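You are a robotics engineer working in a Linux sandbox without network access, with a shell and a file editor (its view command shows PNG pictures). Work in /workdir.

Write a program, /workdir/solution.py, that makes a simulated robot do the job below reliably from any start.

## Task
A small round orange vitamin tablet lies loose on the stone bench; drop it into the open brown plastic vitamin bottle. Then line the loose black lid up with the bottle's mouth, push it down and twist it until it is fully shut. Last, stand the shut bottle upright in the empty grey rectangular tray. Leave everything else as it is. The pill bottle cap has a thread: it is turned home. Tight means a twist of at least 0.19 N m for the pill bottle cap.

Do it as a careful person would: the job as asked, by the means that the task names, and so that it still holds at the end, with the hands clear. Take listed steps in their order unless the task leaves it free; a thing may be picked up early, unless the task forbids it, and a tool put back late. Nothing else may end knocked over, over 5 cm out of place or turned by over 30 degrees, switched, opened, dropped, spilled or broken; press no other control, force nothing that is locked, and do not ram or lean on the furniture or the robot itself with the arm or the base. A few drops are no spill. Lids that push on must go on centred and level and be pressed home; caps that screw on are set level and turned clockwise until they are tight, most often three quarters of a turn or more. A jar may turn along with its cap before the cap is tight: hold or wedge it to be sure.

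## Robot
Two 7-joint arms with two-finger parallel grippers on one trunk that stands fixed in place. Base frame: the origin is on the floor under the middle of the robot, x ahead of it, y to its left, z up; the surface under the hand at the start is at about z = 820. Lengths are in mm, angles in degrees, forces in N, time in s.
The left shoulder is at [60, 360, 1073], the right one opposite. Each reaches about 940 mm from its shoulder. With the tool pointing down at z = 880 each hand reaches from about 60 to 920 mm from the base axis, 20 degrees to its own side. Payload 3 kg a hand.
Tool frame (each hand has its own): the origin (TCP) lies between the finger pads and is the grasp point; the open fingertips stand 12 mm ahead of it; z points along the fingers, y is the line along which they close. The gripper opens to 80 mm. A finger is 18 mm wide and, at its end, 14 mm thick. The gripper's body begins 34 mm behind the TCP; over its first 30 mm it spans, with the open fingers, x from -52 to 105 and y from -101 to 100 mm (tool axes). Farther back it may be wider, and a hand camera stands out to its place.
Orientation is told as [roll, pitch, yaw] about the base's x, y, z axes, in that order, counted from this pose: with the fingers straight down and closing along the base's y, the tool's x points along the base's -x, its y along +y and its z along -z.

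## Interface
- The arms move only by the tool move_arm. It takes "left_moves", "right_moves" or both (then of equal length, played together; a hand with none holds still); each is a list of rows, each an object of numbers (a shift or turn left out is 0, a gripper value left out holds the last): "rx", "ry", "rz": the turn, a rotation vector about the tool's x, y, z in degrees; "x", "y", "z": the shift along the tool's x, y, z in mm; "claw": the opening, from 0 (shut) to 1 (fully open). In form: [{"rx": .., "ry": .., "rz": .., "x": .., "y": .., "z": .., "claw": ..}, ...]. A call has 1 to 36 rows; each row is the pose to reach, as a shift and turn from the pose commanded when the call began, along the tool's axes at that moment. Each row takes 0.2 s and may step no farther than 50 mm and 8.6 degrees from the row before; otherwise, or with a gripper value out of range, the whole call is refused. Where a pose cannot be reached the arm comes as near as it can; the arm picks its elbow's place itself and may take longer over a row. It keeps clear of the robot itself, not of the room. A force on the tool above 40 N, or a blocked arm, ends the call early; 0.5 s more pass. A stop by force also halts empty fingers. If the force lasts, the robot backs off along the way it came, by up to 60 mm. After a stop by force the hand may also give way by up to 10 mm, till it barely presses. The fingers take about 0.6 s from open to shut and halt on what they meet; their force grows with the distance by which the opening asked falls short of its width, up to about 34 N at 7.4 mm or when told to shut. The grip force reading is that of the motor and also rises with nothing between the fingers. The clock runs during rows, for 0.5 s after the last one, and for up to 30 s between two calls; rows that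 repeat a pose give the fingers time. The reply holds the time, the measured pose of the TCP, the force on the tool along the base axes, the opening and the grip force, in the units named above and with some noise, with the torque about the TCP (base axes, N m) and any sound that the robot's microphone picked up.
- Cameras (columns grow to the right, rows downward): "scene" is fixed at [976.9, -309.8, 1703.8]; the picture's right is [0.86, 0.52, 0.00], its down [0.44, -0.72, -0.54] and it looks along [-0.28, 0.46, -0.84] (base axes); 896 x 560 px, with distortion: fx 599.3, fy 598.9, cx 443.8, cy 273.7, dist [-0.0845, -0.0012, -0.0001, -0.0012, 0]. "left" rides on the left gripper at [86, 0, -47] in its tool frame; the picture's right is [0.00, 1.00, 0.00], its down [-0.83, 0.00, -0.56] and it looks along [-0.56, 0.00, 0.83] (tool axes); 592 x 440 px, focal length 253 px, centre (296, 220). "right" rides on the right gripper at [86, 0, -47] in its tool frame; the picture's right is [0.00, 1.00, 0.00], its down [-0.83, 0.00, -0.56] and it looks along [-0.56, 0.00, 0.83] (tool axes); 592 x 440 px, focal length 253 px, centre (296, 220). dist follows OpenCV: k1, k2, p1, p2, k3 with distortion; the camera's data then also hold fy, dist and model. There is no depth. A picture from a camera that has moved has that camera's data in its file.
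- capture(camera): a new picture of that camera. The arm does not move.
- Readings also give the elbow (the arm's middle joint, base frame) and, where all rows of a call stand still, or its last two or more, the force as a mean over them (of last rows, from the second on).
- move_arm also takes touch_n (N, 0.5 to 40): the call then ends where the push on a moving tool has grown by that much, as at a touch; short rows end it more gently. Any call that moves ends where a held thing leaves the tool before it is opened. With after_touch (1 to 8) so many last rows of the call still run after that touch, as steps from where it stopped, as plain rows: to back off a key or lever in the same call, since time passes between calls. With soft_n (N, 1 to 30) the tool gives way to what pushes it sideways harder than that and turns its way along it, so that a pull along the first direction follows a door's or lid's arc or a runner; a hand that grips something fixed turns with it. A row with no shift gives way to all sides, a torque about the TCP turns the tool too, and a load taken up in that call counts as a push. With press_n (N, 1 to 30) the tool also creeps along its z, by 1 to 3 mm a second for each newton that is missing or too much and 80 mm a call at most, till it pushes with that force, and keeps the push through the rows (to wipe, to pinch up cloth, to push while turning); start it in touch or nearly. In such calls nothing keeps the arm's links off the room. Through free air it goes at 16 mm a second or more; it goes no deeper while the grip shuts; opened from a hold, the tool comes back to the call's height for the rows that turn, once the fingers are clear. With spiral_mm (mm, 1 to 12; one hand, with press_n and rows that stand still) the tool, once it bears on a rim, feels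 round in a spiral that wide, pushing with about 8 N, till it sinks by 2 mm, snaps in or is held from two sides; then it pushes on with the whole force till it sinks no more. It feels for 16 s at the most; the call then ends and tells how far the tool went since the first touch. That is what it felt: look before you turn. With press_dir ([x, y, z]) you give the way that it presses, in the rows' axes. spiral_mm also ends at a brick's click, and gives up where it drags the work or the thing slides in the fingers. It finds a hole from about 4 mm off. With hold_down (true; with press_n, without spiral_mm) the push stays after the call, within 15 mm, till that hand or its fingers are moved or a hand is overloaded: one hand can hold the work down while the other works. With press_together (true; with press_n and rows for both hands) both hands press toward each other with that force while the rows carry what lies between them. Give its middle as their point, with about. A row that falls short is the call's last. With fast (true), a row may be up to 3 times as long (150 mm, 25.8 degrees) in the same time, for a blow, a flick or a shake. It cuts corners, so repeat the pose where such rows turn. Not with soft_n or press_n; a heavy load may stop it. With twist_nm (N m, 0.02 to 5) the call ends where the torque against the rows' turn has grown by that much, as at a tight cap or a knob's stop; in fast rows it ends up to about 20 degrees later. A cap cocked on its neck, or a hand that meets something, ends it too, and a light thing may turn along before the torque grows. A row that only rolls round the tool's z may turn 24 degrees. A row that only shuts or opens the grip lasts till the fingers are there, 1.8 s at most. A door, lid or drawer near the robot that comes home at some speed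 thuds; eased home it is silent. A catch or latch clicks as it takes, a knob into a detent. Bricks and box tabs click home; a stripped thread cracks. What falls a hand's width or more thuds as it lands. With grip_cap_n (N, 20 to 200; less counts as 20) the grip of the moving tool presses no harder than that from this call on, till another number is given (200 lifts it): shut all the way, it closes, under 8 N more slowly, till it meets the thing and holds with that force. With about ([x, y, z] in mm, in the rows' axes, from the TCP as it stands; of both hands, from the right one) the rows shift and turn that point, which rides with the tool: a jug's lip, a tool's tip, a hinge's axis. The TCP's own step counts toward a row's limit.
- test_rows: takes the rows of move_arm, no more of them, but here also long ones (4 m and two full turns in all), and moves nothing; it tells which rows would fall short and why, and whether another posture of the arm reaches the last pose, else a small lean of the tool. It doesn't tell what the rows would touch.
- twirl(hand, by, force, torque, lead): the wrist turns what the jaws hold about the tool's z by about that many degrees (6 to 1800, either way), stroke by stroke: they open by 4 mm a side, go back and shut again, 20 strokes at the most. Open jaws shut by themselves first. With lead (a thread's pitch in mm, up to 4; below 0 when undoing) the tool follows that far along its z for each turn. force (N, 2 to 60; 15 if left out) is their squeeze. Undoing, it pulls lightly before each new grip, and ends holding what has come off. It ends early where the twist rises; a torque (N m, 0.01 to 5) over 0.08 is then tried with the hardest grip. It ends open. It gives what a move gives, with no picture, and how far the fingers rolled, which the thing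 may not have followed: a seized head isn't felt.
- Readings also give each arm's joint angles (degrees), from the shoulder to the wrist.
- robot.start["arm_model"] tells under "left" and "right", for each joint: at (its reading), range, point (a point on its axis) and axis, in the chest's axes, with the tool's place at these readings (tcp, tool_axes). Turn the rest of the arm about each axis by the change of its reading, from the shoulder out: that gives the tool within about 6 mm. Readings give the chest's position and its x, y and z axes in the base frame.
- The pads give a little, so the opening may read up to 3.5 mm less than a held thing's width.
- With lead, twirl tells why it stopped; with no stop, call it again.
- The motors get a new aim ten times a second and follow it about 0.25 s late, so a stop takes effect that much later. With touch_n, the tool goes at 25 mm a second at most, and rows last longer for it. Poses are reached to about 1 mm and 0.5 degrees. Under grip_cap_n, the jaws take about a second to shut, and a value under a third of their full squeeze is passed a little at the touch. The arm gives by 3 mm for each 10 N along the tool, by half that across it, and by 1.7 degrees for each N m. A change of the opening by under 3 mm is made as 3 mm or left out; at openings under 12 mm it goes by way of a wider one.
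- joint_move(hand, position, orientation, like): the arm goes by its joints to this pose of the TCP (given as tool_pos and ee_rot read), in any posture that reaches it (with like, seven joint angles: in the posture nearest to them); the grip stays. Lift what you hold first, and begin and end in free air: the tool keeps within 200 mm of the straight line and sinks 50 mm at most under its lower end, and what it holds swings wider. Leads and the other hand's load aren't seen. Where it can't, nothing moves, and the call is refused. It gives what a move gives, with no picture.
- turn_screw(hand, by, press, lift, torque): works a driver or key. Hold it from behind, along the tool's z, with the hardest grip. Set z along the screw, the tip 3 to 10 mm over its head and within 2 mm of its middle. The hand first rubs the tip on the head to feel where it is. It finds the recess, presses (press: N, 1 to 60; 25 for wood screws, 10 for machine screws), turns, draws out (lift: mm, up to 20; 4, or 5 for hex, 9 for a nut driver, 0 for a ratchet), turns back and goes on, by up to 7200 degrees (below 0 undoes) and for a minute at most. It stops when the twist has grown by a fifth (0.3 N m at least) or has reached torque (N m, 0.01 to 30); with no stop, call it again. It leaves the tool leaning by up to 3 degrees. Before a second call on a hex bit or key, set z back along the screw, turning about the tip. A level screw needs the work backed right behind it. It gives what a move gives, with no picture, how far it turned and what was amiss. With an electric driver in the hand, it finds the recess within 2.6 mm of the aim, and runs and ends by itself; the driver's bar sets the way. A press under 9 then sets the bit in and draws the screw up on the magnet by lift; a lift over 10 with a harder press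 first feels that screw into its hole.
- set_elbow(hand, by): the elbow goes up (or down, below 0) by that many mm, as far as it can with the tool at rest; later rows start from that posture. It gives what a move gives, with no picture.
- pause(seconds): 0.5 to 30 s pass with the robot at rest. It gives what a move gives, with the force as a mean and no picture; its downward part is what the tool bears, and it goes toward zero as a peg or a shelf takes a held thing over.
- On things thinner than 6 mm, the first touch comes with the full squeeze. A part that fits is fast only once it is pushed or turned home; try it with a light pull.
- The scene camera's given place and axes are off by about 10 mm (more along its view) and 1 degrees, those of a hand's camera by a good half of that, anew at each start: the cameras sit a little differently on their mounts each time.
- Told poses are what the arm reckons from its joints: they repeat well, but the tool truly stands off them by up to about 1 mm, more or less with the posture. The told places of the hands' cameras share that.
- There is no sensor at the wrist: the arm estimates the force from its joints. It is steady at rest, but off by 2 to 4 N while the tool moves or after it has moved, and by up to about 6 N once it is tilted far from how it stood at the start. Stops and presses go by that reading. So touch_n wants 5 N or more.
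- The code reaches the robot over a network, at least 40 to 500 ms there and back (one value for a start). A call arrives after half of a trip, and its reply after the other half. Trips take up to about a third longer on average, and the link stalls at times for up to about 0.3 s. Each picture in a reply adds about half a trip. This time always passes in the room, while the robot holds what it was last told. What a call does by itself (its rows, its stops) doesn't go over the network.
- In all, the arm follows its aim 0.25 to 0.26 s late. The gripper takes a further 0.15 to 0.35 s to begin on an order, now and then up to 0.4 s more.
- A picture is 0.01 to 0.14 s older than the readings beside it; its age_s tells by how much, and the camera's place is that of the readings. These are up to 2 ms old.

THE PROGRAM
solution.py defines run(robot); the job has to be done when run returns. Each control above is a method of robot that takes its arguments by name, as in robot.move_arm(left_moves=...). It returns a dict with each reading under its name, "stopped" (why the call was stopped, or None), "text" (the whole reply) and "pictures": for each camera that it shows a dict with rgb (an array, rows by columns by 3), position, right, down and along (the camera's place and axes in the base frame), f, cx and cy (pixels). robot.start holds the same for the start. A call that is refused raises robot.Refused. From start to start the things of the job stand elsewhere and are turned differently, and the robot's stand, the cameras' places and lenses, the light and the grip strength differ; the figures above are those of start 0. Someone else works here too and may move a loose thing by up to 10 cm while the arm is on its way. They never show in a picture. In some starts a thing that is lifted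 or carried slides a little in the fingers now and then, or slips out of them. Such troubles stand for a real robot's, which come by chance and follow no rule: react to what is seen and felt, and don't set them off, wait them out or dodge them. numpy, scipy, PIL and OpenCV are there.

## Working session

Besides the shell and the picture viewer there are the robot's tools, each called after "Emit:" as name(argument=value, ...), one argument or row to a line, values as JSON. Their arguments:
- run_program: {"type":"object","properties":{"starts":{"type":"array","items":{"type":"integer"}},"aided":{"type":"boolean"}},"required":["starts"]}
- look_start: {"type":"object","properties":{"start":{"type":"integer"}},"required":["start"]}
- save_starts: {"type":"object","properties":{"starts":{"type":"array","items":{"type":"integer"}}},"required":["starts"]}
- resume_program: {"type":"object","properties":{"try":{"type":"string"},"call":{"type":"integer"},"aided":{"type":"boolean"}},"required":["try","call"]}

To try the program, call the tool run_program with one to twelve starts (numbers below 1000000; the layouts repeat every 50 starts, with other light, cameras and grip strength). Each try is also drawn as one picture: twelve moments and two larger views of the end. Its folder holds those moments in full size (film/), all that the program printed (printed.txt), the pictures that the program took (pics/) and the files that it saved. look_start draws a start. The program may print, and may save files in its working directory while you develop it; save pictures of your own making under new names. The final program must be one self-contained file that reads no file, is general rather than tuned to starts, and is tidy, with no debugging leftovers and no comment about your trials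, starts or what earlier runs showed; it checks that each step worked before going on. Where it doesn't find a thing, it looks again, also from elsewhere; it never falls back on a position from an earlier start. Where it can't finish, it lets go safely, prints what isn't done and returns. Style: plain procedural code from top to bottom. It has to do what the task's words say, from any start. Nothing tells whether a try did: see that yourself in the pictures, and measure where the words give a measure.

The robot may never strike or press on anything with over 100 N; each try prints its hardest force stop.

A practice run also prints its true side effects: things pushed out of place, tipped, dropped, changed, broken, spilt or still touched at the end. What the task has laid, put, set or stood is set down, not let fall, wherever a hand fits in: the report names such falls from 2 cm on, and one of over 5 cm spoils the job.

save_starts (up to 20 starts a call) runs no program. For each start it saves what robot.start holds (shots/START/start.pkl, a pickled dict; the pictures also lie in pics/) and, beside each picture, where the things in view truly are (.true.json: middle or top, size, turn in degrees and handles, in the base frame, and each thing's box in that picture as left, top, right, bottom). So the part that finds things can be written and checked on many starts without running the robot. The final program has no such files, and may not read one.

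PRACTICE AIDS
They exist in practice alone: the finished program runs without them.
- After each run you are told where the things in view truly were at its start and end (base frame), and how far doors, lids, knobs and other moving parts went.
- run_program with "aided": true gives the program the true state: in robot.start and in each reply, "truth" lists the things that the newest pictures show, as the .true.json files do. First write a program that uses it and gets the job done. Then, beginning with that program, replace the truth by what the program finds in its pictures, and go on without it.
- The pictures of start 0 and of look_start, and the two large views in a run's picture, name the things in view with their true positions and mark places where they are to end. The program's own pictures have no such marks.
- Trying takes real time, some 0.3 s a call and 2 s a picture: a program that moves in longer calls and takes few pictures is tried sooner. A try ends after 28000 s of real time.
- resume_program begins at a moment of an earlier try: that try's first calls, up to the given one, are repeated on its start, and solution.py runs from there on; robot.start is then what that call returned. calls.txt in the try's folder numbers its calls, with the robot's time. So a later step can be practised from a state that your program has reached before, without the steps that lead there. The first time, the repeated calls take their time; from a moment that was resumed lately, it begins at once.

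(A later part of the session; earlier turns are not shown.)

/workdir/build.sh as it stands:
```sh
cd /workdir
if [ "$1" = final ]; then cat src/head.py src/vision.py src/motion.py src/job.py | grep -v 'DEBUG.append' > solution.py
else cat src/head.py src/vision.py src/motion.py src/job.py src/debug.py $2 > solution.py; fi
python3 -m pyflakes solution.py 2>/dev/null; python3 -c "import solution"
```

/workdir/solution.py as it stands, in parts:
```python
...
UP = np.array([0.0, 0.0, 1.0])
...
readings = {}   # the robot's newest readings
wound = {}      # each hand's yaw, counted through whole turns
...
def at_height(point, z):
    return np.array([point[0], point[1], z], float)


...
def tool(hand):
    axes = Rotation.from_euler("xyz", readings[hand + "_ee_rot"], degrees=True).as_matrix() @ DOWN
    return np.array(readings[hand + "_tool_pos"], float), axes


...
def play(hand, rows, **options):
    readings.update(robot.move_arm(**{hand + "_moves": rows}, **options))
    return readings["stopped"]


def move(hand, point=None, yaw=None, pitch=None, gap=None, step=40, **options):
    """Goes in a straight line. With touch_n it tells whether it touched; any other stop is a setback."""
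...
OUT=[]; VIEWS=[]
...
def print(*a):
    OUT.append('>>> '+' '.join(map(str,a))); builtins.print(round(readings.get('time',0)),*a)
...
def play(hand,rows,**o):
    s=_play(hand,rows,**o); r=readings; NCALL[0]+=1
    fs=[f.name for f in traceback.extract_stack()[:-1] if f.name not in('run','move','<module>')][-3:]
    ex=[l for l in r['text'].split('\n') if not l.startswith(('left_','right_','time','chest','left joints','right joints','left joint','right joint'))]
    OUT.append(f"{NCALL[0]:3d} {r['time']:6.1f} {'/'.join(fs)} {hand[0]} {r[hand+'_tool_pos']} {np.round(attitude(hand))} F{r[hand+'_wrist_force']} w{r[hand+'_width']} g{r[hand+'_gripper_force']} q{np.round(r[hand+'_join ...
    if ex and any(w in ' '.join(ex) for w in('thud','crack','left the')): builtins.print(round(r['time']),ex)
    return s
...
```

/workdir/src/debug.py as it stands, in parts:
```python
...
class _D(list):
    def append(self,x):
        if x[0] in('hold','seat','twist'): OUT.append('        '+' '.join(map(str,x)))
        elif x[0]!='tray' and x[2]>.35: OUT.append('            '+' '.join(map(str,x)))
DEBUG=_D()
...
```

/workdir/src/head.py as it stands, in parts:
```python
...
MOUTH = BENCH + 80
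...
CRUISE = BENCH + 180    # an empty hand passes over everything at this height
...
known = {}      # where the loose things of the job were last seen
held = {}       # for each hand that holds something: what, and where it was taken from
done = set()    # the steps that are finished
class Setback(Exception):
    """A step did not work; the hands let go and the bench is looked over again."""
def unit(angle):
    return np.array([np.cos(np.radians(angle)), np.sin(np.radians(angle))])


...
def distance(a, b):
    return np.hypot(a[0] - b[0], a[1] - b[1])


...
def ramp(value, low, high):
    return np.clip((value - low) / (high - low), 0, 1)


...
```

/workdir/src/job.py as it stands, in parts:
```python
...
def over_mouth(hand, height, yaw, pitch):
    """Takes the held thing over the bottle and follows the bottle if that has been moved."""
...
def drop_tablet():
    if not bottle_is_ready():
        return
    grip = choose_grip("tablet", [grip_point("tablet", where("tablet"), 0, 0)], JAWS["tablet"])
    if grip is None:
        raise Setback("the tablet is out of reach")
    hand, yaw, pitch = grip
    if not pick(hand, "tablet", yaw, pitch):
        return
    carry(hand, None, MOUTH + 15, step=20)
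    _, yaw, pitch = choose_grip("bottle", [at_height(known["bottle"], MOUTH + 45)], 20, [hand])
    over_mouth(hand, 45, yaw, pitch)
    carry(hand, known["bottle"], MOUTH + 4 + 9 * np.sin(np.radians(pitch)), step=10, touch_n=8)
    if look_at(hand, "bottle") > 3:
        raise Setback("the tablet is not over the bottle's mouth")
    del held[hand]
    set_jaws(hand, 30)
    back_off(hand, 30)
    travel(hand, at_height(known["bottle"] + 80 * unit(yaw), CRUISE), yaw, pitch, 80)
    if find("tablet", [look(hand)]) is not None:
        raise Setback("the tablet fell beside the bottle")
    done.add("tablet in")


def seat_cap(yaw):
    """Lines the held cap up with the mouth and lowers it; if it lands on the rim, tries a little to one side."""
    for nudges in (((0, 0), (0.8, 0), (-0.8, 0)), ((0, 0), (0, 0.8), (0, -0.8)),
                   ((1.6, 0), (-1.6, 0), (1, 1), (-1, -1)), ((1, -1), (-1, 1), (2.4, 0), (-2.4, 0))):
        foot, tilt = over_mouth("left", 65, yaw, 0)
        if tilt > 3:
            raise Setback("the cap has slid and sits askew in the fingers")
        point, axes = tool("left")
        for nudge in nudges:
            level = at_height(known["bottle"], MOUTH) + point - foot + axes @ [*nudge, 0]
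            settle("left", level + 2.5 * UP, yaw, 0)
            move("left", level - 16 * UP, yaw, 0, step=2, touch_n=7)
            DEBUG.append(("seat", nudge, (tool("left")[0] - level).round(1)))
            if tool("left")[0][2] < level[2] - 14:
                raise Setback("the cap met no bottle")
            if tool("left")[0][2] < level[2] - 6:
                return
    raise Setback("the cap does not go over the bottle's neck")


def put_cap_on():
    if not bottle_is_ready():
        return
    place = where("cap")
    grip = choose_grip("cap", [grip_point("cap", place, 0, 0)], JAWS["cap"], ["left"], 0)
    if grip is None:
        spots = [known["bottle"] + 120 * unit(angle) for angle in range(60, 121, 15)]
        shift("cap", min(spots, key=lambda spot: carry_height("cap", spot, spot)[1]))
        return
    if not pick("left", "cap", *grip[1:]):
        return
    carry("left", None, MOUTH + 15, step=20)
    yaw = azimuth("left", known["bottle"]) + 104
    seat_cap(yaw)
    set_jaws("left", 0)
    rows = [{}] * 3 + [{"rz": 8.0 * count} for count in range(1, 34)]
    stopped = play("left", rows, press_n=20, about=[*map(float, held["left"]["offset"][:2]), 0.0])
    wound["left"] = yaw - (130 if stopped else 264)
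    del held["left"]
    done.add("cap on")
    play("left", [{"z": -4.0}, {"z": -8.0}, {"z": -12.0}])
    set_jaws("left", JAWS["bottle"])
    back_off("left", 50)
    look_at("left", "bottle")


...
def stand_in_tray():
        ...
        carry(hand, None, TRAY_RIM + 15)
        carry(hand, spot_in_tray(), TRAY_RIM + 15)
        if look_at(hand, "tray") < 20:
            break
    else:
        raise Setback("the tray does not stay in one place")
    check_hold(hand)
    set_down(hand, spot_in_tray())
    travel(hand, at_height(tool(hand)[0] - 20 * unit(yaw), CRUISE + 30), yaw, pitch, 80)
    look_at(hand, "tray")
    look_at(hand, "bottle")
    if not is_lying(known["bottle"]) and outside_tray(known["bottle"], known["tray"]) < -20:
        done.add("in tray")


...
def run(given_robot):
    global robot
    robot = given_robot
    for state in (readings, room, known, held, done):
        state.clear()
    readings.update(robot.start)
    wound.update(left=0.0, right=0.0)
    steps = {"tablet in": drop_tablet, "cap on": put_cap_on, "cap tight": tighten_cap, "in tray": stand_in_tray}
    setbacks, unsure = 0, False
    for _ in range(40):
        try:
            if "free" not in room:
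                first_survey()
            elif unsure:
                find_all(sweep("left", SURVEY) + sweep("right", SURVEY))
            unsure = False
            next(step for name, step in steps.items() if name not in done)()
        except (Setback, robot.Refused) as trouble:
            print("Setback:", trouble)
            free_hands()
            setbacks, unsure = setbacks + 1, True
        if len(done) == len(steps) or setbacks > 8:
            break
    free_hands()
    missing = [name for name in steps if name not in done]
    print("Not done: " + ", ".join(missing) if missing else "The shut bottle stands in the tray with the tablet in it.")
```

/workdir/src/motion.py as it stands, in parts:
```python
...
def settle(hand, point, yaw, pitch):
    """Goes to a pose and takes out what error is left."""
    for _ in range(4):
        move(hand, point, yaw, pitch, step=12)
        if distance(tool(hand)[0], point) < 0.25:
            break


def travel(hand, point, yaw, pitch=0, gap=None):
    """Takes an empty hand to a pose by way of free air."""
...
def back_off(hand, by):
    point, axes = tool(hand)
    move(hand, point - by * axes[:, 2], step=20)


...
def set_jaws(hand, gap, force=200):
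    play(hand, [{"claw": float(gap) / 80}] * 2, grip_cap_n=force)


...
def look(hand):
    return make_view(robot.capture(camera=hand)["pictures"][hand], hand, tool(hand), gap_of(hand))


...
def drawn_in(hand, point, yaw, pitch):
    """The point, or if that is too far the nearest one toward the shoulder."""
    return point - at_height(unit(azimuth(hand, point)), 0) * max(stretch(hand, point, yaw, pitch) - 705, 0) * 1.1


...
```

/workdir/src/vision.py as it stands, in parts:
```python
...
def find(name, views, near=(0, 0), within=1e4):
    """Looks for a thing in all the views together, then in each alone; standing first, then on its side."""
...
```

```bash
cd /workdir && cut -c1-190 runs/011_start50/out.txt | grep -v "^            " | sed -n 1,75p; cat runs/011_start50/printed.txt | tail -20 | cut -c1-300
```

```text
  1    1.5 sweep/park/travel l [480.0, 379.4, 1120.0] [0. 0.] F[0.9, -1.3, 0.7] w79.9 g0.1 q[  1 -24  -3 136  -1  68  -2] 
  2    3.9 first_survey/sweep/travel r [599.6, -430.7, 1100.0] [-20. -10.] F[0.2, 0.6, -0.3] w79.9 g0.0 q[  0   4  -8 107   3  78  11] 
  3 view 0 right
  4    7.3 first_survey/sweep/travel r [700.0, -328.7, 1029.6] [-80.   0.] F[-0.7, 0.0, 0.0] w79.9 g0.1 q[ 10  18  -8 100   3  62  81] 
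  5 view 1 right
  6   10.8 first_survey/sweep/travel r [689.7, -260.4, 1160.5] [ 0. -0.] F[-0.5, -0.4, -0.6] w79.9 g0.1 q[ 7 14  2 87  0 79  9] 
  7 view 2 right
  8   14.5 first_survey/sweep/travel r [699.8, -229.6, 1030.0] [80.  0.] F[-0.3, -0.3, 0.0] w79.9 g0.1 q[  2  20  11  98  -4  62 -66] 
  9 view 3 right
 10   18.0 first_survey/sweep/travel r [640.5, -100.2, 1099.7] [ 20. -15.] F[0.2, 0.5, -1.7] w79.9 g0.0 q[18 26  7 76 -2 93  6] 
 11 view 4 right
 12   22.5 sweep/park/travel r [480.6, -380.6, 1120.8] [ 0. -0.] F[0.1, -0.2, 0.3] w79.9 g0.1 q[  3 -24  -5 136  -2  68  -1] 
 13   24.5 first_survey/sweep/travel l [600.4, 430.2, 1100.4] [ 20. -10.] F[-0.7, -1.2, 0.8] w79.9 g0.1 q[ -3   4  -5 107   2  78  11] 
 14 view 5 left
 15   27.9 first_survey/sweep/travel l [700.1, 329.8, 1029.9] [80. -0.] F[0.8, -0.2, 1.7] w79.9 g0.1 q[  7  18  -5 100   2  62  82] 
 16 view 6 left
 17   31.7 first_survey/sweep/travel l [689.4, 260.8, 1160.2] [0. 0.] F[0.1, 0.1, -0.5] w79.9 g0.1 q[ 5 14  5 88 -1 78 10] 
 18 view 7 left
 19   35.4 first_survey/sweep/travel l [698.8, 230.2, 1030.3] [-80.  -0.] F[-0.8, -0.8, 0.9] w79.9 g0.0 q[  0  21  13  97  -5  63 -65] 
 20 view 8 left
 21   38.9 first_survey/sweep/travel l [640.5, 99.5, 1099.4] [-20. -15.] F[-0.6, -0.7, 1.3] w79.9 g0.1 q[16 26 10 76 -3 93  6] 
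 22 view 9 left
        find tray in 10 -> [768.  434.  124.5]
        find bottle in 10 -> [841.6  39. ]
        find cap in 10 -> [729.7  80.6]
        find tablet in 10 -> [ 751.8 -197.3]
 23   46.4 pick/home_in/travel l [806.8, 55.2, 1000.6] [-26.  20.] F[0.8, 0.0, -1.3] w64.0 g0.0 q[15 42  9 74 -6 45 -1] 
 24   47.6 pick/home_in/travel l [806.8, 55.0, 982.9] [-26.  20.] F[0.1, 1.6, 0.5] w64.0 g0.1 q[15 43  9 75 -7 43 -1] 
 25 view 10 left
        find bottle in 1 -> [842.6  38.6]
 26   50.0 shift/pick/home_in l [824.8, 47.8, 932.1] [-26.  20.] F[0.4, -1.0, 0.5] w64.0 g0.0 q[16 51  8 68 -7 42 -1] 
 27 view 11 left
        find bottle in 1 -> [843.1  38.2]
 28   54.1 bottle_is_ready/shift/pick l [843.0, 38.7, 877.9] [-26.  20.] F[0.5, 0.5, 0.0] w64.0 g0.1 q[18 61  8 58 -7 42 -1] 
 29   56.3 pick/grasp/set_jaws l [843.0, 38.7, 878.1] [-26.  20.] F[0.5, 0.4, 0.1] w41.8 g17.4 q[18 61  8 58 -7 42 -1] 
 30   57.5 bottle_is_ready/shift/carry l [843.2, 38.8, 887.6] [-26.  20.] F[1.2, 0.8, -1.6] w41.8 g16.8 q[17 60  8 58 -7 42 -1] 
 31   59.6 bottle_is_ready/shift/carry l [739.7, -20.2, 887.2] [-26.  20.] F[0.3, 0.6, 1.7] w41.4 g17.1 q[ 25  45   6  86 -10  30  10] 
 32   61.2 shift/set_down/carry l [739.7, -20.1, 887.0] [-26.  20.] F[-0.6, 0.9, 0.0] w41.4 g18.9 q[ 24  45   6  86 -10  29  10] ["stopped in row 4 (left hand): the force on the tool changed
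 33   62.8 set_down/let_go/set_jaws l [739.8, -20.2, 887.0] [-26.  20.] F[-0.2, 0.7, -0.5] w64.4 g0.1 q[ 24  45   6  86 -10  29  10] 
 34   64.6 set_down/let_go/back_off l [721.2, -11.3, 943.0] [-26.  20.] F[0.4, -0.7, -0.2] w64.4 g0.2 q[24 36  7 92 -9 32 10] 
 35   66.1 home_in/park/travel l [721.2, -11.7, 1000.8] [-26.  20.] F[1.1, -0.6, 0.0] w64.4 g0.1 q[23 32  8 90 -8 38  9] 
 36   69.7 home_in/park/travel l [480.4, 380.4, 1120.5] [-0.  0.] F[-0.8, -0.4, -0.5] w79.9 g0.1 q[  4 -24  -6 136  -3  68   0] 
 37   72.7 pick/home_in/travel r [751.5, -197.8, 1000.3] [13.  0.] F[-1.0, 0.3, -1.0] w38.5 g0.1 q[11 33  2 82 -2 65  1] 
 38   74.1 pick/home_in/travel r [751.7, -196.8, 922.5] [13.  0.] F[-1.2, 0.5, -0.3] w38.5 g0.1 q[12 37  2 86 -2 56  1] 
 39 view 12 right
        find tablet in 1 -> [ 752.1 -196.9]
 40   76.3 drop_tablet/pick/home_in r [752.2, -197.0, 869.1] [13.  0.] F[-0.1, -0.2, 1.1] w38.5 g0.0 q[12 42  2 87 -2 51  1] 
 41 view 13 right
        find tablet in 1 -> [ 752.2 -196.8]
 42   79.0 _run_code/drop_tablet/pick r [752.1, -196.5, 842.0] [14.  0.] F[-0.6, 0.9, 0.1] w38.5 g0.0 q[11 44  2 87 -2 49  1] 
 43   81.5 _run_code/drop_tablet/pick r [752.3, -196.7, 832.5] [14.  0.] F[-1.5, -0.1, 0.6] w38.5 g0.1 q[11 46  2 87 -2 48  1] ["stopped in row 8 (right hand): the force on the tool changed 
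 44   82.8 _run_code/drop_tablet/pick r [752.4, -197.3, 832.8] [13.  0.] F[-1.1, 0.2, 0.8] w38.5 g0.0 q[12 46  2 87 -2 48  1] 
 45   85.0 pick/grasp/set_jaws r [752.4, -197.0, 833.0] [13.  0.] F[-1.0, 0.2, 0.5] w17.4 g18.8 q[12 46  2 87 -2 48  1] 
 46   87.0 _run_code/drop_tablet/carry r [752.0, -197.1, 927.9] [13.  0.] F[-0.8, -0.5, -0.2] w17.4 g18.3 q[11 37  2 86 -2 57  1] 
 47   89.6 _run_code/drop_tablet/over_mouth r [740.0, -20.2, 945.4] [27.  0.] F[-0.7, 0.8, -0.3] w17.4 g19.0 q[22 47  7 66 -5 67  2] 
 48 view 14 right
        hold [ 0.2  0.  13.   0. ] [-1.5  0.7] 0.92 [-0.6  0.7 12.4  0.9] 0.91
 49 view 15 right
        find bottle in 1 -> [740.9 -20. ]
 50   93.1 _run_code/drop_tablet/carry r [741.3, -20.4, 916.7] [27.  0.] F[-0.9, 1.0, 0.8] w17.4 g18.4 q[22 49  6 67 -5 64  2] 
 51 view 16 right
        find bottle in 1 -> [740.7 -20.2]
 52   95.3 _run_code/drop_tablet/set_jaws r [741.4, -20.3, 916.9] [27.  0.] F[-0.9, 1.0, 0.8] w30.3 g0.0 q[22 49  6 67 -5 64  2] 
 53   96.7 _run_code/drop_tablet/back_off r [741.0, -20.5, 946.9] [27.  0.] F[0.2, 0.0, -1.5] w30.3 g0.1 q[22 47  7 66 -5 67  2] 
 54   98.1 _run_code/drop_tablet/travel r [741.4, -20.6, 999.6] [27.  0.] F[-0.6, -0.4, -0.5] w30.3 g0.1 q[22 45  7 62 -5 73  2] 
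 55   99.9 _run_code/drop_tablet/travel r [753.2, -13.8, 1000.0] [27. -0.] F[-0.8, -0.2, -0.3] w79.5 g0.0 q[23 50  7 53 -5 77  2] 
 56  101.0 _run_code/drop_tablet/travel r [770.1, -5.0, 1000.1] [27.  0.] F[-1.2, -1.1, 0.6] w79.5 g0.1 q[24 61  6 34 -5 86  1] ['right hand out of reach, approached as far as the arm can: r
>>> Setback: the right hand fell short of where it was sent
 57  105.0 free_hands/park/travel r [479.5, -380.6, 1120.1] [0. 0.] F[-0.2, 0.9, -0.6] w79.5 g0.0 q[  3 -24  -5 136  -3  68   0] 
 58  107.0 _run_code/sweep/travel l [599.7, 429.7, 1099.9] [ 20. -10.] F[-0.4, -0.5, 0.5] w79.9 g0.1 q[  1   4  -9 107   3  78  11] 
 59 view 17 left
 60  110.3 _run_code/sweep/travel l [699.9, 330.6, 1029.3] [80.  0.] F[0.1, 0.2, 0.6] w79.9 g0.1 q[ 10  18  -9 100   3  62  81] 
 61 view 18 left
 62  114.0 _run_code/sweep/travel l [690.5, 260.6, 1161.1] [0. 1.] F[0.0, -0.6, 0.3] w79.9 g0.0 q[ 8 14  1 87  0 78  9] 
 63 view 19 left
101 Setback: the right hand fell short of where it was sent
214 Setback: the tablet was not found
327 Setback: the tablet was not found
438 Setback: the tablet was not found
553 Setback: the tablet was not found
668 Setback: the tablet was not found
780 Setback: the tablet was not found
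894 Setback: the tablet was not found
1010 Setback: the tablet was not found
1014 Not done: tablet in, cap on, cap tight, in tray
```

```bash
cd /workdir && cp solution.py /tmp/sol_keep.py && cat > /tmp/x1.py <<'EOF'

def run(r):
    global robot
    robot=r; readings.update(r.start); wound.update(left=66.,right=0.)
    h='left'
    try:
        c=np.array([648.0,-110.0,918.0])
        for off in ((0,0,0),(2.5,0,0),(0,-2.5,0),(-2,2,0),(-1,-1.5,0)):
            if any(off):
                move(h,at_height(tool(h)[0],930),66,0,step=6)
                move(h,c+off+3*UP,66,0,step=6)
                move(h,c+off-14*UP,66,0,step=2,touch_n=7)
            builtins.print('before',off,tool(h)[0],readings['time'])
            play(h,[{}]*3,press_n=10,spiral_mm=4)
            builtins.print('after',tool(h)[0],readings['time'],readings['left_wrist_force'],OUT[-1][OUT[-1].rfind("] ["):])
            if tool(h)[0][2]<912: c[:2]=tool(h)[0][:2]
            play(h,[{"z":-4.0},{"z":-8.0},{"z":-12.0}])
    except Exception: builtins.print(traceback.format_exc())
    open('out.txt','w').write('\n'.join(OUT)+'\n')
EOF
sh build.sh dev /tmp/x1.py; sed -n 58,62p runs/011_start63/calls.txt | cut -c1-200
```

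```text
58 93.8 s move_arm
59 94.9 s move_arm
60 96.6 s move_arm
61 97.7 s move_arm
62 98.7 s move_arm
```

Emit:
resume_program(
  try="011_start63",
  call=60,
)

```text
start 63: the program ran to its end; ended at 200 s after 22 calls; force stops 0; side effects: pills/cap is still touched; picture: runs/012_start63/film.png
truly, at the start (base frame, mm): chewable tablet middle [797.0, -395.0, 823.0], turned -118.0 degrees; pill bottle middle [648.0, -110.0, 860.0], turned 120.0 degrees; unit2 drawer3 in tray top [651.0, 331.0, 824.0], turned 124.0 degrees; pill bottle cap middle [680.0, 30.0, 828.0], turned 90.0 degrees
truly, at the end (base frame, mm): chewable tablet middle [647.0, -114.0, 839.0], turned -145.0 degrees; pill bottle middle [648.0, -110.0, 866.0], turned 127.0 degrees; unit2 drawer3 in tray top [651.0, 331.0, 824.0], turned 124.0 degrees; pill bottle cap middle [648.0, -110.0, 905.0], turned -175.0 degrees; hand care drawer middle [750.0, -10.0, 664.0], slid to 0.0 (shut 0.0, open 390.0); wax pot middle [910.0, 50.0, 856.0], turned -90.0 degrees; face cloth middle [938.0, -228.0, 823.0], its own corners [[1044.0, -324.0, 823.0], [1036.0, -127.0, 823.0], [837.0, -134.0, 823.0], [846.0, -332.0, 823.0]], 100% lying open; wax spatula middle [910.0, 140.0, 821.0], turned 93.0 degrees; serum bottle dropper middle [910.0, -410.0, 893.0], turned -100.0 degrees; serum bottle middle [910.0, -410.0, 852.0], turned -100.0 degrees; wax heat dial middle [1067.0, 30.0, 860.0], turned to 0.0 degrees (shut 0.0, open 160.0); drawer tray middle [651.0, 331.0, 837.0], turned 124.0 degrees
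truly, parts that move: face care drawer slides from 0 (shut) to 390 (open) mm: 0 at the start, 0 to 0 on the way, 0 at the end; cosmetics fridge door turns from 0 (shut) to 110 (open) degrees: 0 at the start, 0 to 0 on the way, 0 at the end; hand care drawer slides from 0 (shut) to 390 (open) mm: 0 at the start, 0 to 0 on the way, 0 at the end; steamer switch turns from -10 (shut) to 10 (open) degrees: -10 at the start, -10 to -10 on the way, -10 at the end; lipstick drawer slides from 0 (shut) to 390 (open) mm: 0 at the start, 0 to 0 on the way, 0 at the end; ultrasonic start button slides from 0 (shut) to 3 (open) mm: -0 at the start, -0 to -0 on the way, -0 at the end; steamer lid turns from 0 (shut) to 105 (open) degrees: -0 at the start, -0 to -0 on the way, -0 at the end; mask drawer slides from 0 (shut) to 390 (open) mm: 0 at the start, 0 to 0 on the way, 0 at the end
before (0, 0, 0) [ 648.8 -110.5  917.9] 96.6
after [ 647.9 -112.6  912.7] 104.8 [-1.3, -0.5, 0.6] ] ['the left tool went since the first touch: [-1.3, -2.1, -5.3]', 'stopped in row 3 (left hand): it sank and bears again, or is held from two sides; the commanded pose is now the measured one']
before (2.5, 0, 0) [ 650.9 -109.9  917.9] 110.3
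after [ 650.2 -108.8  907.9] 128.2 [0.9, -1.2, 7.6] ] ['the left tool went since the first touch: [-0.6, 0.5, -0.6]']
before (0, -2.5, 0) [ 650.7 -111.3  907.9] 134.8
after [ 650.5 -111.1  907.7] 151.6 [-0.7, -0.9, 6.8] ] ['the left tool went since the first touch: [-0.2, 0.2, -0.3]']
before (-2, 2, 0) [ 649.2 -109.7  907.5] 158.2
after [ 648.4 -109.2  907.3] 175.1 [-0.5, -1.1, 7.9] ] ['the left tool went since the first touch: [-0.8, 0.3, -0.1]']
before (-1, -1.5, 0) [ 647.5 -111.   907.6] 181.7
after [ 648.6 -110.4  907.4] 198.6 [-1.5, -1.0, 6.5] ] ['the left tool went since the first touch: [0.9, 0.5, 0.0]']
```

```bash
cd /workdir && python3 - <<'EOF'
import re
s=open('src/job.py').read()
s=s.replace("at_height(tool(hand)[0] - 20 * unit(yaw), CRUISE + 30)","at_height(tool(hand)[0][:2] - 20 * unit(yaw), CRUISE + 30)")
old=s[s.index("    del held[hand]\n    set_jaws(hand, 30)"):s.index("def put_cap_on")]
new='''    del held[hand]
    set_jaws(hand, 30)
    done.add("tablet in")
    back_off(hand, 30)
    travel(hand, drawn_in(hand, at_height(known["bottle"] + 60 * unit(yaw), CRUISE), yaw, pitch), yaw, pitch, 80)
    if find("tablet", [look(hand)]) is not None:
        done.remove("tablet in")
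        raise Setback("the tablet fell beside the bottle")


def seat_cap(yaw):
    """Lines the held cap up with the mouth and lowers it; where it lands on the rim, tries the next likeliest place."""
    nudges = np.array(list(itertools.product(np.arange(-3, 3.1, 0.25), repeat=2)))
    odds, drift = np.exp(-0.5 * (nudges ** 2).sum(1)), np.zeros(2)
    for attempt in range(16):
        if attempt % 4 == 0:
            foot, tilt = over_mouth("left", 65, yaw, 0)
            if tilt > 3:
                raise Setback("the cap has slid and sits askew in the fingers")
            level = at_height(known["bottle"], MOUTH) + tool("left")[0] - foot
        nudge = nudges[odds.argmax()]
        settle("left", level + at_height(nudge - drift, 2.5), yaw, 0)
        move("left", level + at_height(nudge - drift, -16), yaw, 0, step=2, touch_n=7)
        reached = tool("left")[0] - level
        DEBUG.append(("seat", nudge, drift, reached.round(1)))
        if reached[2] < -14:
            raise Setback("the cap met no bottle")
        if reached[2] < -6:
            return
        drift += 0.5 * (reached[:2] - nudge)
        odds *= 0.05 + ramp(distance(nudges.T, reached), 0.3, 1.2)
    raise Setback("the cap does not go over the bottle's neck")


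'''
s=s.replace(old,new)
s=s.replace("if len(done) == len(steps) or setbacks > 8:","if len(done) == len(steps) or setbacks > 3:")
open('src/job.py','w').write(s)
m=open('src/motion.py').read()
m=m.replace("    for _ in range(4):\n        move(hand, point, yaw, pitch, step=12)\n        if distance(tool(hand)[0], point) < 0.25:","    for _ in range(3):\n        move(hand, point, yaw, pitch, step=12)\n        if distance(tool(hand)[0], point) < 0.35:")
open('src/motion.py','w').write(m)
EOF
sh build.sh
```

```text
(no output)
```

Emit:
run_program(
  starts=[50,51,52,53,54,55,56,57],
)

```text
start 50: the program ran to its end; ended at 270 s after 141 calls; force stops 0; side effects: none; picture: runs/013_start50/film.png
truly, at the start (base frame, mm): chewable tablet middle [752.0, -198.0, 823.0], turned 65.0 degrees; pill bottle middle [842.0, 38.0, 860.0], turned 172.0 degrees; unit2 drawer3 in tray top [769.0, 433.0, 824.0], turned 35.0 degrees; drawer tray middle [769.0, 433.0, 837.0], turned 35.0 degrees; pill bottle cap middle [730.0, 80.0, 828.0], turned 90.0 degrees
truly, at the end (base frame, mm): pill bottle middle [770.0, 434.0, 864.0], turned 157.0 degrees; pill bottle cap middle [770.0, 434.0, 899.0], turned -86.0 degrees; drawer tray middle [769.0, 433.0, 837.0], turned 35.0 degrees
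truly, parts that move: face care drawer slides from 0 (shut) to 390 (open) mm: 0 at the start, 0 to 0 on the way, 0 at the end; cosmetics fridge door turns from 0 (shut) to 110 (open) degrees: 0 at the start, 0 to 0 on the way, 0 at the end; lipstick drawer slides from 0 (shut) to 390 (open) mm: 0 at the start, 0 to 0 on the way, 0 at the end; hand care drawer slides from 0 (shut) to 390 (open) mm: 0 at the start, 0 to 0 on the way, 0 at the end; wax heat dial turns from 0 (shut) to 160 (open) degrees: 0 at the start, 0 to 0 on the way, 0 at the end; wax warmer lid turns from 0 (shut) to 105 (open) degrees: -0 at the start, -0 to -0 on the way, -0 at the end; steamer switch turns from -10 (shut) to 10 (open) degrees: -10 at the start, -10 to -10 on the way, -10 at the end; foot care drawer slides from 0 (shut) to 390 (open) mm: 0 at the start, 0 to 0 on the way, 0 at the end
270 The shut bottle stands in the tray with the tablet in it.

start 51: the program ran to its end; ended at 209 s after 133 calls; force stops 0; side effects: none; picture: runs/013_start51/film.png
truly, at the start (base frame, mm): chewable tablet middle [578.0, -367.0, 823.0], turned 59.0 degrees; pill bottle middle [618.0, -62.0, 860.0], turned 104.0 degrees; unit2 drawer3 in tray top [745.0, 449.0, 824.0], turned -3.0 degrees; pill bottle cap middle [680.0, 80.0, 828.0], turned 90.0 degrees; serum bottle dropper middle [910.0, -360.0, 893.0], turned -100.0 degrees
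truly, at the end (base frame, mm): pill bottle middle [744.0, 450.0, 864.0], turned 64.0 degrees; pill bottle cap middle [744.0, 450.0, 899.0], turned -126.0 degrees; drawer tray middle [745.0, 449.0, 837.0], turned -3.0 degrees
truly, parts that move: cosmetics fridge door turns from 0 (shut) to 110 (open) degrees: 0 at the start, 0 to 0 on the way, 0 at the end; face care drawer slides from 0 (shut) to 390 (open) mm: 0 at the start, 0 to 0 on the way, 0 at the end; steamer switch turns from -10 (shut) to 10 (open) degrees: -10 at the start, -10 to -10 on the way, -10 at the end; lipstick drawer slides from 0 (shut) to 390 (open) mm: 0 at the start, 0 to 0 on the way, 0 at the end; hand care drawer slides from 0 (shut) to 390 (open) mm: 0 at the start, 0 to 0 on the way, 0 at the end; ultrasonic start button slides from 0 (shut) to 3 (open) mm: -0 at the start, -0 to -0 on the way, -0 at the end; wax heat dial turns from 0 (shut) to 160 (open) degrees: 0 at the start, 0 to 0 on the way, 0 at the end; mask drawer slides from 0 (shut) to 390 (open) mm: 0 at the start, 0 to 0 on the way, 0 at the end
209 The shut bottle stands in the tray with the tablet in it.

start 52: the program ran to its end; ended at 213 s after 121 calls; force stops 0; side effects: none; picture: runs/013_start52/film.png
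truly, at the start (base frame, mm): chewable tablet middle [837.0, -372.0, 823.0], turned -121.0 degrees; pill bottle middle [639.0, -111.0, 860.0], turned 70.0 degrees; unit2 drawer3 in tray top [708.0, 462.0, 824.0], turned -73.0 degrees; pill bottle cap middle [680.0, 80.0, 828.0], turned 90.0 degrees; serum bottle dropper middle [910.0, -360.0, 893.0], turned -100.0 degrees; serum bottle middle [910.0, -360.0, 852.0], turned -100.0 degrees
truly, at the end (base frame, mm): pill bottle middle [705.0, 463.0, 864.0], turned 46.0 degrees; unit2 drawer3 in tray top [708.0, 462.0, 824.0], turned -73.0 degrees; pill bottle cap middle [705.0, 463.0, 899.0], turned -111.0 degrees; drawer tray middle [708.0, 462.0, 837.0], turned -73.0 degrees
truly, parts that move: cosmetics fridge door turns from 0 (shut) to 110 (open) degrees: 0 at the start, 0 to 0 on the way, 0 at the end; face care drawer slides from 0 (shut) to 390 (open) mm: 0 at the start, 0 to 0 on the way, 0 at the end; steamer switch turns from -10 (shut) to 10 (open) degrees: -10 at the start, -10 to -10 on the way, -10 at the end; ultrasonic start button slides from 0 (shut) to 3 (open) mm: -0 at the start, -0 to -0 on the way, -0 at the end; lipstick drawer slides from 0 (shut) to 390 (open) mm: 0 at the start, 0 to 0 on the way, 0 at the end; hand care drawer slides from 0 (shut) to 390 (open) mm: 0 at the start, 0 to 0 on the way, 0 at the end; wax heat dial turns from 0 (shut) to 160 (open) degrees: 0 at the start, 0 to 0 on the way, 0 at the end; steamer lid turns from 0 (shut) to 105 (open) degrees: -0 at the start, -0 to -0 on the way, -0 at the end
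213 The shut bottle stands in the tray with the tablet in it.

start 53: the program ran to its end; ended at 324 s after 172 calls; force stops 0; side effects: none; picture: runs/013_start53/film.png
truly, at the start (base frame, mm): chewable tablet middle [831.0, -488.0, 823.0], turned -148.0 degrees; pill bottle middle [830.0, -154.0, 860.0], turned -17.0 degrees; unit2 drawer3 in tray top [701.0, 186.0, 824.0], turned -169.0 degrees; drawer tray middle [701.0, 186.0, 837.0], turned -169.0 degrees; pill bottle cap middle [730.0, 30.0, 828.0], turned 90.0 degrees; serum bottle dropper middle [960.0, -410.0, 893.0], turned -100.0 degrees
truly, at the end (base frame, mm): pill bottle middle [702.0, 185.0, 864.0], turned -47.0 degrees; pill bottle cap middle [702.0, 185.0, 899.0], turned -86.0 degrees; drawer tray middle [701.0, 186.0, 837.0], turned -169.0 degrees
truly, parts that move: face care drawer slides from 0 (shut) to 390 (open) mm: 0 at the start, 0 to 0 on the way, 0 at the end; hand care drawer slides from 0 (shut) to 390 (open) mm: 0 at the start, 0 to 0 on the way, 0 at the end; lipstick drawer slides from 0 (shut) to 390 (open) mm: 0 at the start, 0 to 0 on the way, 0 at the end; steamer switch turns from -10 (shut) to 10 (open) degrees: -10 at the start, -10 to -10 on the way, -10 at the end; wax heat dial turns from 0 (shut) to 160 (open) degrees: 0 at the start, 0 to 0 on the way, 0 at the end; steamer lid turns from 0 (shut) to 105 (open) degrees: -0 at the start, -0 to -0 on the way, -0 at the end; wax warmer lid turns from 0 (shut) to 105 (open) degrees: -0 at the start, -0 to -0 on the way, -0 at the end; cosmetics fridge door turns from 0 (shut) to 110 (open) degrees: 0 at the start, 0 to 0 on the way, 0 at the end
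55 Setback: the bottle is not where it was
324 The shut bottle stands in the tray with the tablet in it.

start 54: the program ran to its end; ended at 461 s after 313 calls; force stops 0; side effects: none; picture: runs/013_start54/film.png
truly, at the start (base frame, mm): chewable tablet middle [767.0, -217.0, 823.0], turned -91.0 degrees; pill bottle middle [585.0, -114.0, 860.0], turned -100.0 degrees; unit2 drawer3 in tray top [694.0, 490.0, 824.0], turned -93.0 degrees; pill bottle cap middle [680.0, 130.0, 828.0], turned 90.0 degrees; drawer tray middle [694.0, 490.0, 837.0], turned -93.0 degrees; wax pot middle [910.0, 150.0, 856.0], turned -90.0 degrees; wax spatula middle [910.0, 240.0, 821.0], turned 93.0 degrees; bangle middle [912.0, 352.0, 831.0], turned 90.0 degrees; ring middle [888.0, 409.0, 828.0], turned 90.0 degrees; trinket dish middle [910.0, 380.0, 829.0], turned 94.0 degrees
truly, at the end (base frame, mm): pill bottle middle [681.0, -111.0, 860.0], turned -100.0 degrees; unit2 drawer3 in tray top [694.0, 490.0, 824.0], turned -93.0 degrees; drawer tray middle [694.0, 490.0, 837.0], turned -93.0 degrees
truly, parts that move: cosmetics fridge door turns from 0 (shut) to 110 (open) degrees: 0 at the start, 0 to 0 on the way, 0 at the end; face care drawer slides from 0 (shut) to 390 (open) mm: 0 at the start, 0 to 0 on the way, 0 at the end; ultrasonic start button slides from 0 (shut) to 3 (open) mm: -0 at the start, -0 to -0 on the way, -0 at the end; hand care drawer slides from 0 (shut) to 390 (open) mm: 0 at the start, 0 to 0 on the way, 0 at the end; wax heat dial turns from 0 (shut) to 160 (open) degrees: 0 at the start, 0 to 0 on the way, 0 at the end; steamer switch turns from -10 (shut) to 10 (open) degrees: -10 at the start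, -10 to -10 on the way, -10 at the end; steamer lid turns from 0 (shut) to 105 (open) degrees: -0 at the start, -0 to -0 on the way, -0 at the end; foot care drawer slides from 0 (shut) to 390 (open) mm: 0 at the start, 0 to 0 on the way, 0 at the end
105 ['heard: thud', 'stopped in row 9 (left hand): the held thing left the tool; the commanded pose is now the measured one']
105 Setback: the cap slipped out of the fingers
237 Setback: the cap does not go over the bottle's neck
388 Setback: the cap does not go over the bottle's neck
394 ['stopped in row 10 (left hand): the held thing left the tool; the commanded pose is now the measured one']
394 While putting it back: the cap slipped out of the fingers
454 ['stopped in row 4 (left hand): the held thing left the tool; the commanded pose is now the measured one']
454 Setback: the cap slipped out of the fingers
460 Not done: cap on, cap tight, in tray

start 55: the program ran to its end; ended at 201 s after 122 calls; force stops 0; side effects: none; picture: runs/013_start55/film.png
truly, at the start (base frame, mm): chewable tablet middle [573.0, -390.0, 823.0], turned 158.0 degrees; pill bottle middle [632.0, -110.0, 860.0], turned -63.0 degrees; unit2 drawer3 in tray top [669.0, 255.0, 824.0], turned 51.0 degrees; pill bottle cap middle [680.0, 80.0, 828.0], turned 90.0 degrees; drawer tray middle [669.0, 255.0, 837.0], turned 51.0 degrees
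truly, at the end (base frame, mm): pill bottle middle [694.0, 235.0, 864.0], turned -76.0 degrees; unit2 drawer3 in tray top [669.0, 255.0, 824.0], turned 51.0 degrees; pill bottle cap middle [694.0, 235.0, 899.0], turned -117.0 degrees; drawer tray middle [669.0, 255.0, 837.0], turned 51.0 degrees
truly, parts that move: cosmetics fridge door turns from 0 (shut) to 110 (open) degrees: 0 at the start, 0 to 0 on the way, 0 at the end; face care drawer slides from 0 (shut) to 390 (open) mm: 0 at the start, 0 to 0 on the way, 0 at the end; steamer switch turns from -10 (shut) to 10 (open) degrees: -10 at the start, -10 to -10 on the way, -10 at the end; lipstick drawer slides from 0 (shut) to 390 (open) mm: 0 at the start, 0 to 0 on the way, 0 at the end; hand care drawer slides from 0 (shut) to 390 (open) mm: 0 at the start, 0 to 0 on the way, 0 at the end; ultrasonic start button slides from 0 (shut) to 3 (open) mm: -0 at the start, -0 to -0 on the way, -0 at the end; wax heat dial turns from 0 (shut) to 160 (open) degrees: 0 at the start, 0 to 0 on the way, 0 at the end; mask drawer slides from 0 (shut) to 390 (open) mm: 0 at the start, 0 to 0 on the way, 0 at the end
201 The shut bottle stands in the tray with the tablet in it.

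start 56: the program ran to its end; ended at 211 s after 131 calls; force stops 0; side effects: none; picture: runs/013_start56/film.png
truly, at the start (base frame, mm): chewable tablet middle [777.0, -377.0, 823.0], turned -85.0 degrees; pill bottle middle [598.0, -196.0, 860.0], turned -89.0 degrees; unit2 drawer3 in tray top [696.0, 217.0, 824.0], turned -69.0 degrees; pill bottle cap middle [680.0, 80.0, 828.0], turned 90.0 degrees; drawer tray middle [696.0, 217.0, 837.0], turned -69.0 degrees
truly, at the end (base frame, mm): pill bottle middle [694.0, 215.0, 864.0], turned -100.0 degrees; pill bottle cap middle [694.0, 215.0, 899.0], turned -104.0 degrees; drawer tray middle [696.0, 217.0, 837.0], turned -69.0 degrees
truly, parts that move: cosmetics fridge door turns from 0 (shut) to 110 (open) degrees: 0 at the start, 0 to 0 on the way, 0 at the end; face care drawer slides from 0 (shut) to 390 (open) mm: 0 at the start, 0 to 0 on the way, 0 at the end; steamer switch turns from -10 (shut) to 10 (open) degrees: -10 at the start, -10 to -10 on the way, -10 at the end; lipstick drawer slides from 0 (shut) to 390 (open) mm: 0 at the start, 0 to 0 on the way, 0 at the end; hand care drawer slides from 0 (shut) to 390 (open) mm: 0 at the start, 0 to 0 on the way, 0 at the end; ultrasonic start button slides from 0 (shut) to 3 (open) mm: -0 at the start, -0 to -0 on the way, -0 at the end; wax heat dial turns from 0 (shut) to 160 (open) degrees: 0 at the start, 0 to 0 on the way, 0 at the end
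210 The shut bottle stands in the tray with the tablet in it.

start 57: the program ran to its end; ended at 402 s after 241 calls; force stops 0; side effects: none; picture: runs/013_start57/film.png
truly, at the start (base frame, mm): chewable tablet middle [719.0, -228.0, 823.0], turned 42.0 degrees; pill bottle middle [642.0, -51.0, 860.0], turned -37.0 degrees; unit2 drawer3 in tray top [666.0, 334.0, 824.0], turned 36.0 degrees; drawer tray middle [666.0, 334.0, 837.0], turned 36.0 degrees; pill bottle cap middle [680.0, 80.0, 828.0], turned 90.0 degrees; serum bottle dropper middle [910.0, -360.0, 893.0], turned -100.0 degrees; wax spatula middle [910.0, 190.0, 821.0], turned 93.0 degrees; bangle middle [912.0, 302.0, 831.0], turned 90.0 degrees; wax pot middle [910.0, 100.0, 856.0], turned -90.0 degrees; ring middle [888.0, 359.0, 828.0], turned 90.0 degrees; trinket dish middle [910.0, 330.0, 829.0], turned 94.0 degrees; serum bottle middle [910.0, -360.0, 852.0], turned -100.0 degrees; ring middle [923.0, 369.0, 828.0], turned 90.0 degrees
truly, at the end (base frame, mm): pill bottle middle [666.0, 334.0, 864.0], turned -63.0 degrees; pill bottle cap middle [666.0, 334.0, 899.0], turned 18.0 degrees; drawer tray middle [666.0, 334.0, 837.0], turned 36.0 degrees
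truly, parts that move: cosmetics fridge door turns from 0 (shut) to 110 (open) degrees: 0 at the start, 0 to 0 on the way, 0 at the end; face care drawer slides from 0 (shut) to 390 (open) mm: 0 at the start, 0 to 0 on the way, 0 at the end; steamer switch turns from -10 (shut) to 10 (open) degrees: -10 at the start, -10 to -10 on the way, -10 at the end; ultrasonic start button slides from 0 (shut) to 3 (open) mm: -0 at the start, -0 to -0 on the way, -0 at the end; lipstick drawer slides from 0 (shut) to 390 (open) mm: 0 at the start, 0 to 0 on the way, 0 at the end; hand care drawer slides from 0 (shut) to 390 (open) mm: 0 at the start, 0 to 0 on the way, 0 at the end; wax heat dial turns from 0 (shut) to 160 (open) degrees: 0 at the start, 0 to 0 on the way, 0 at the end
69 ['heard: thud']
175 Setback: the cap does not go over the bottle's neck
402 The shut bottle stands in the tray with the tablet in it.
```

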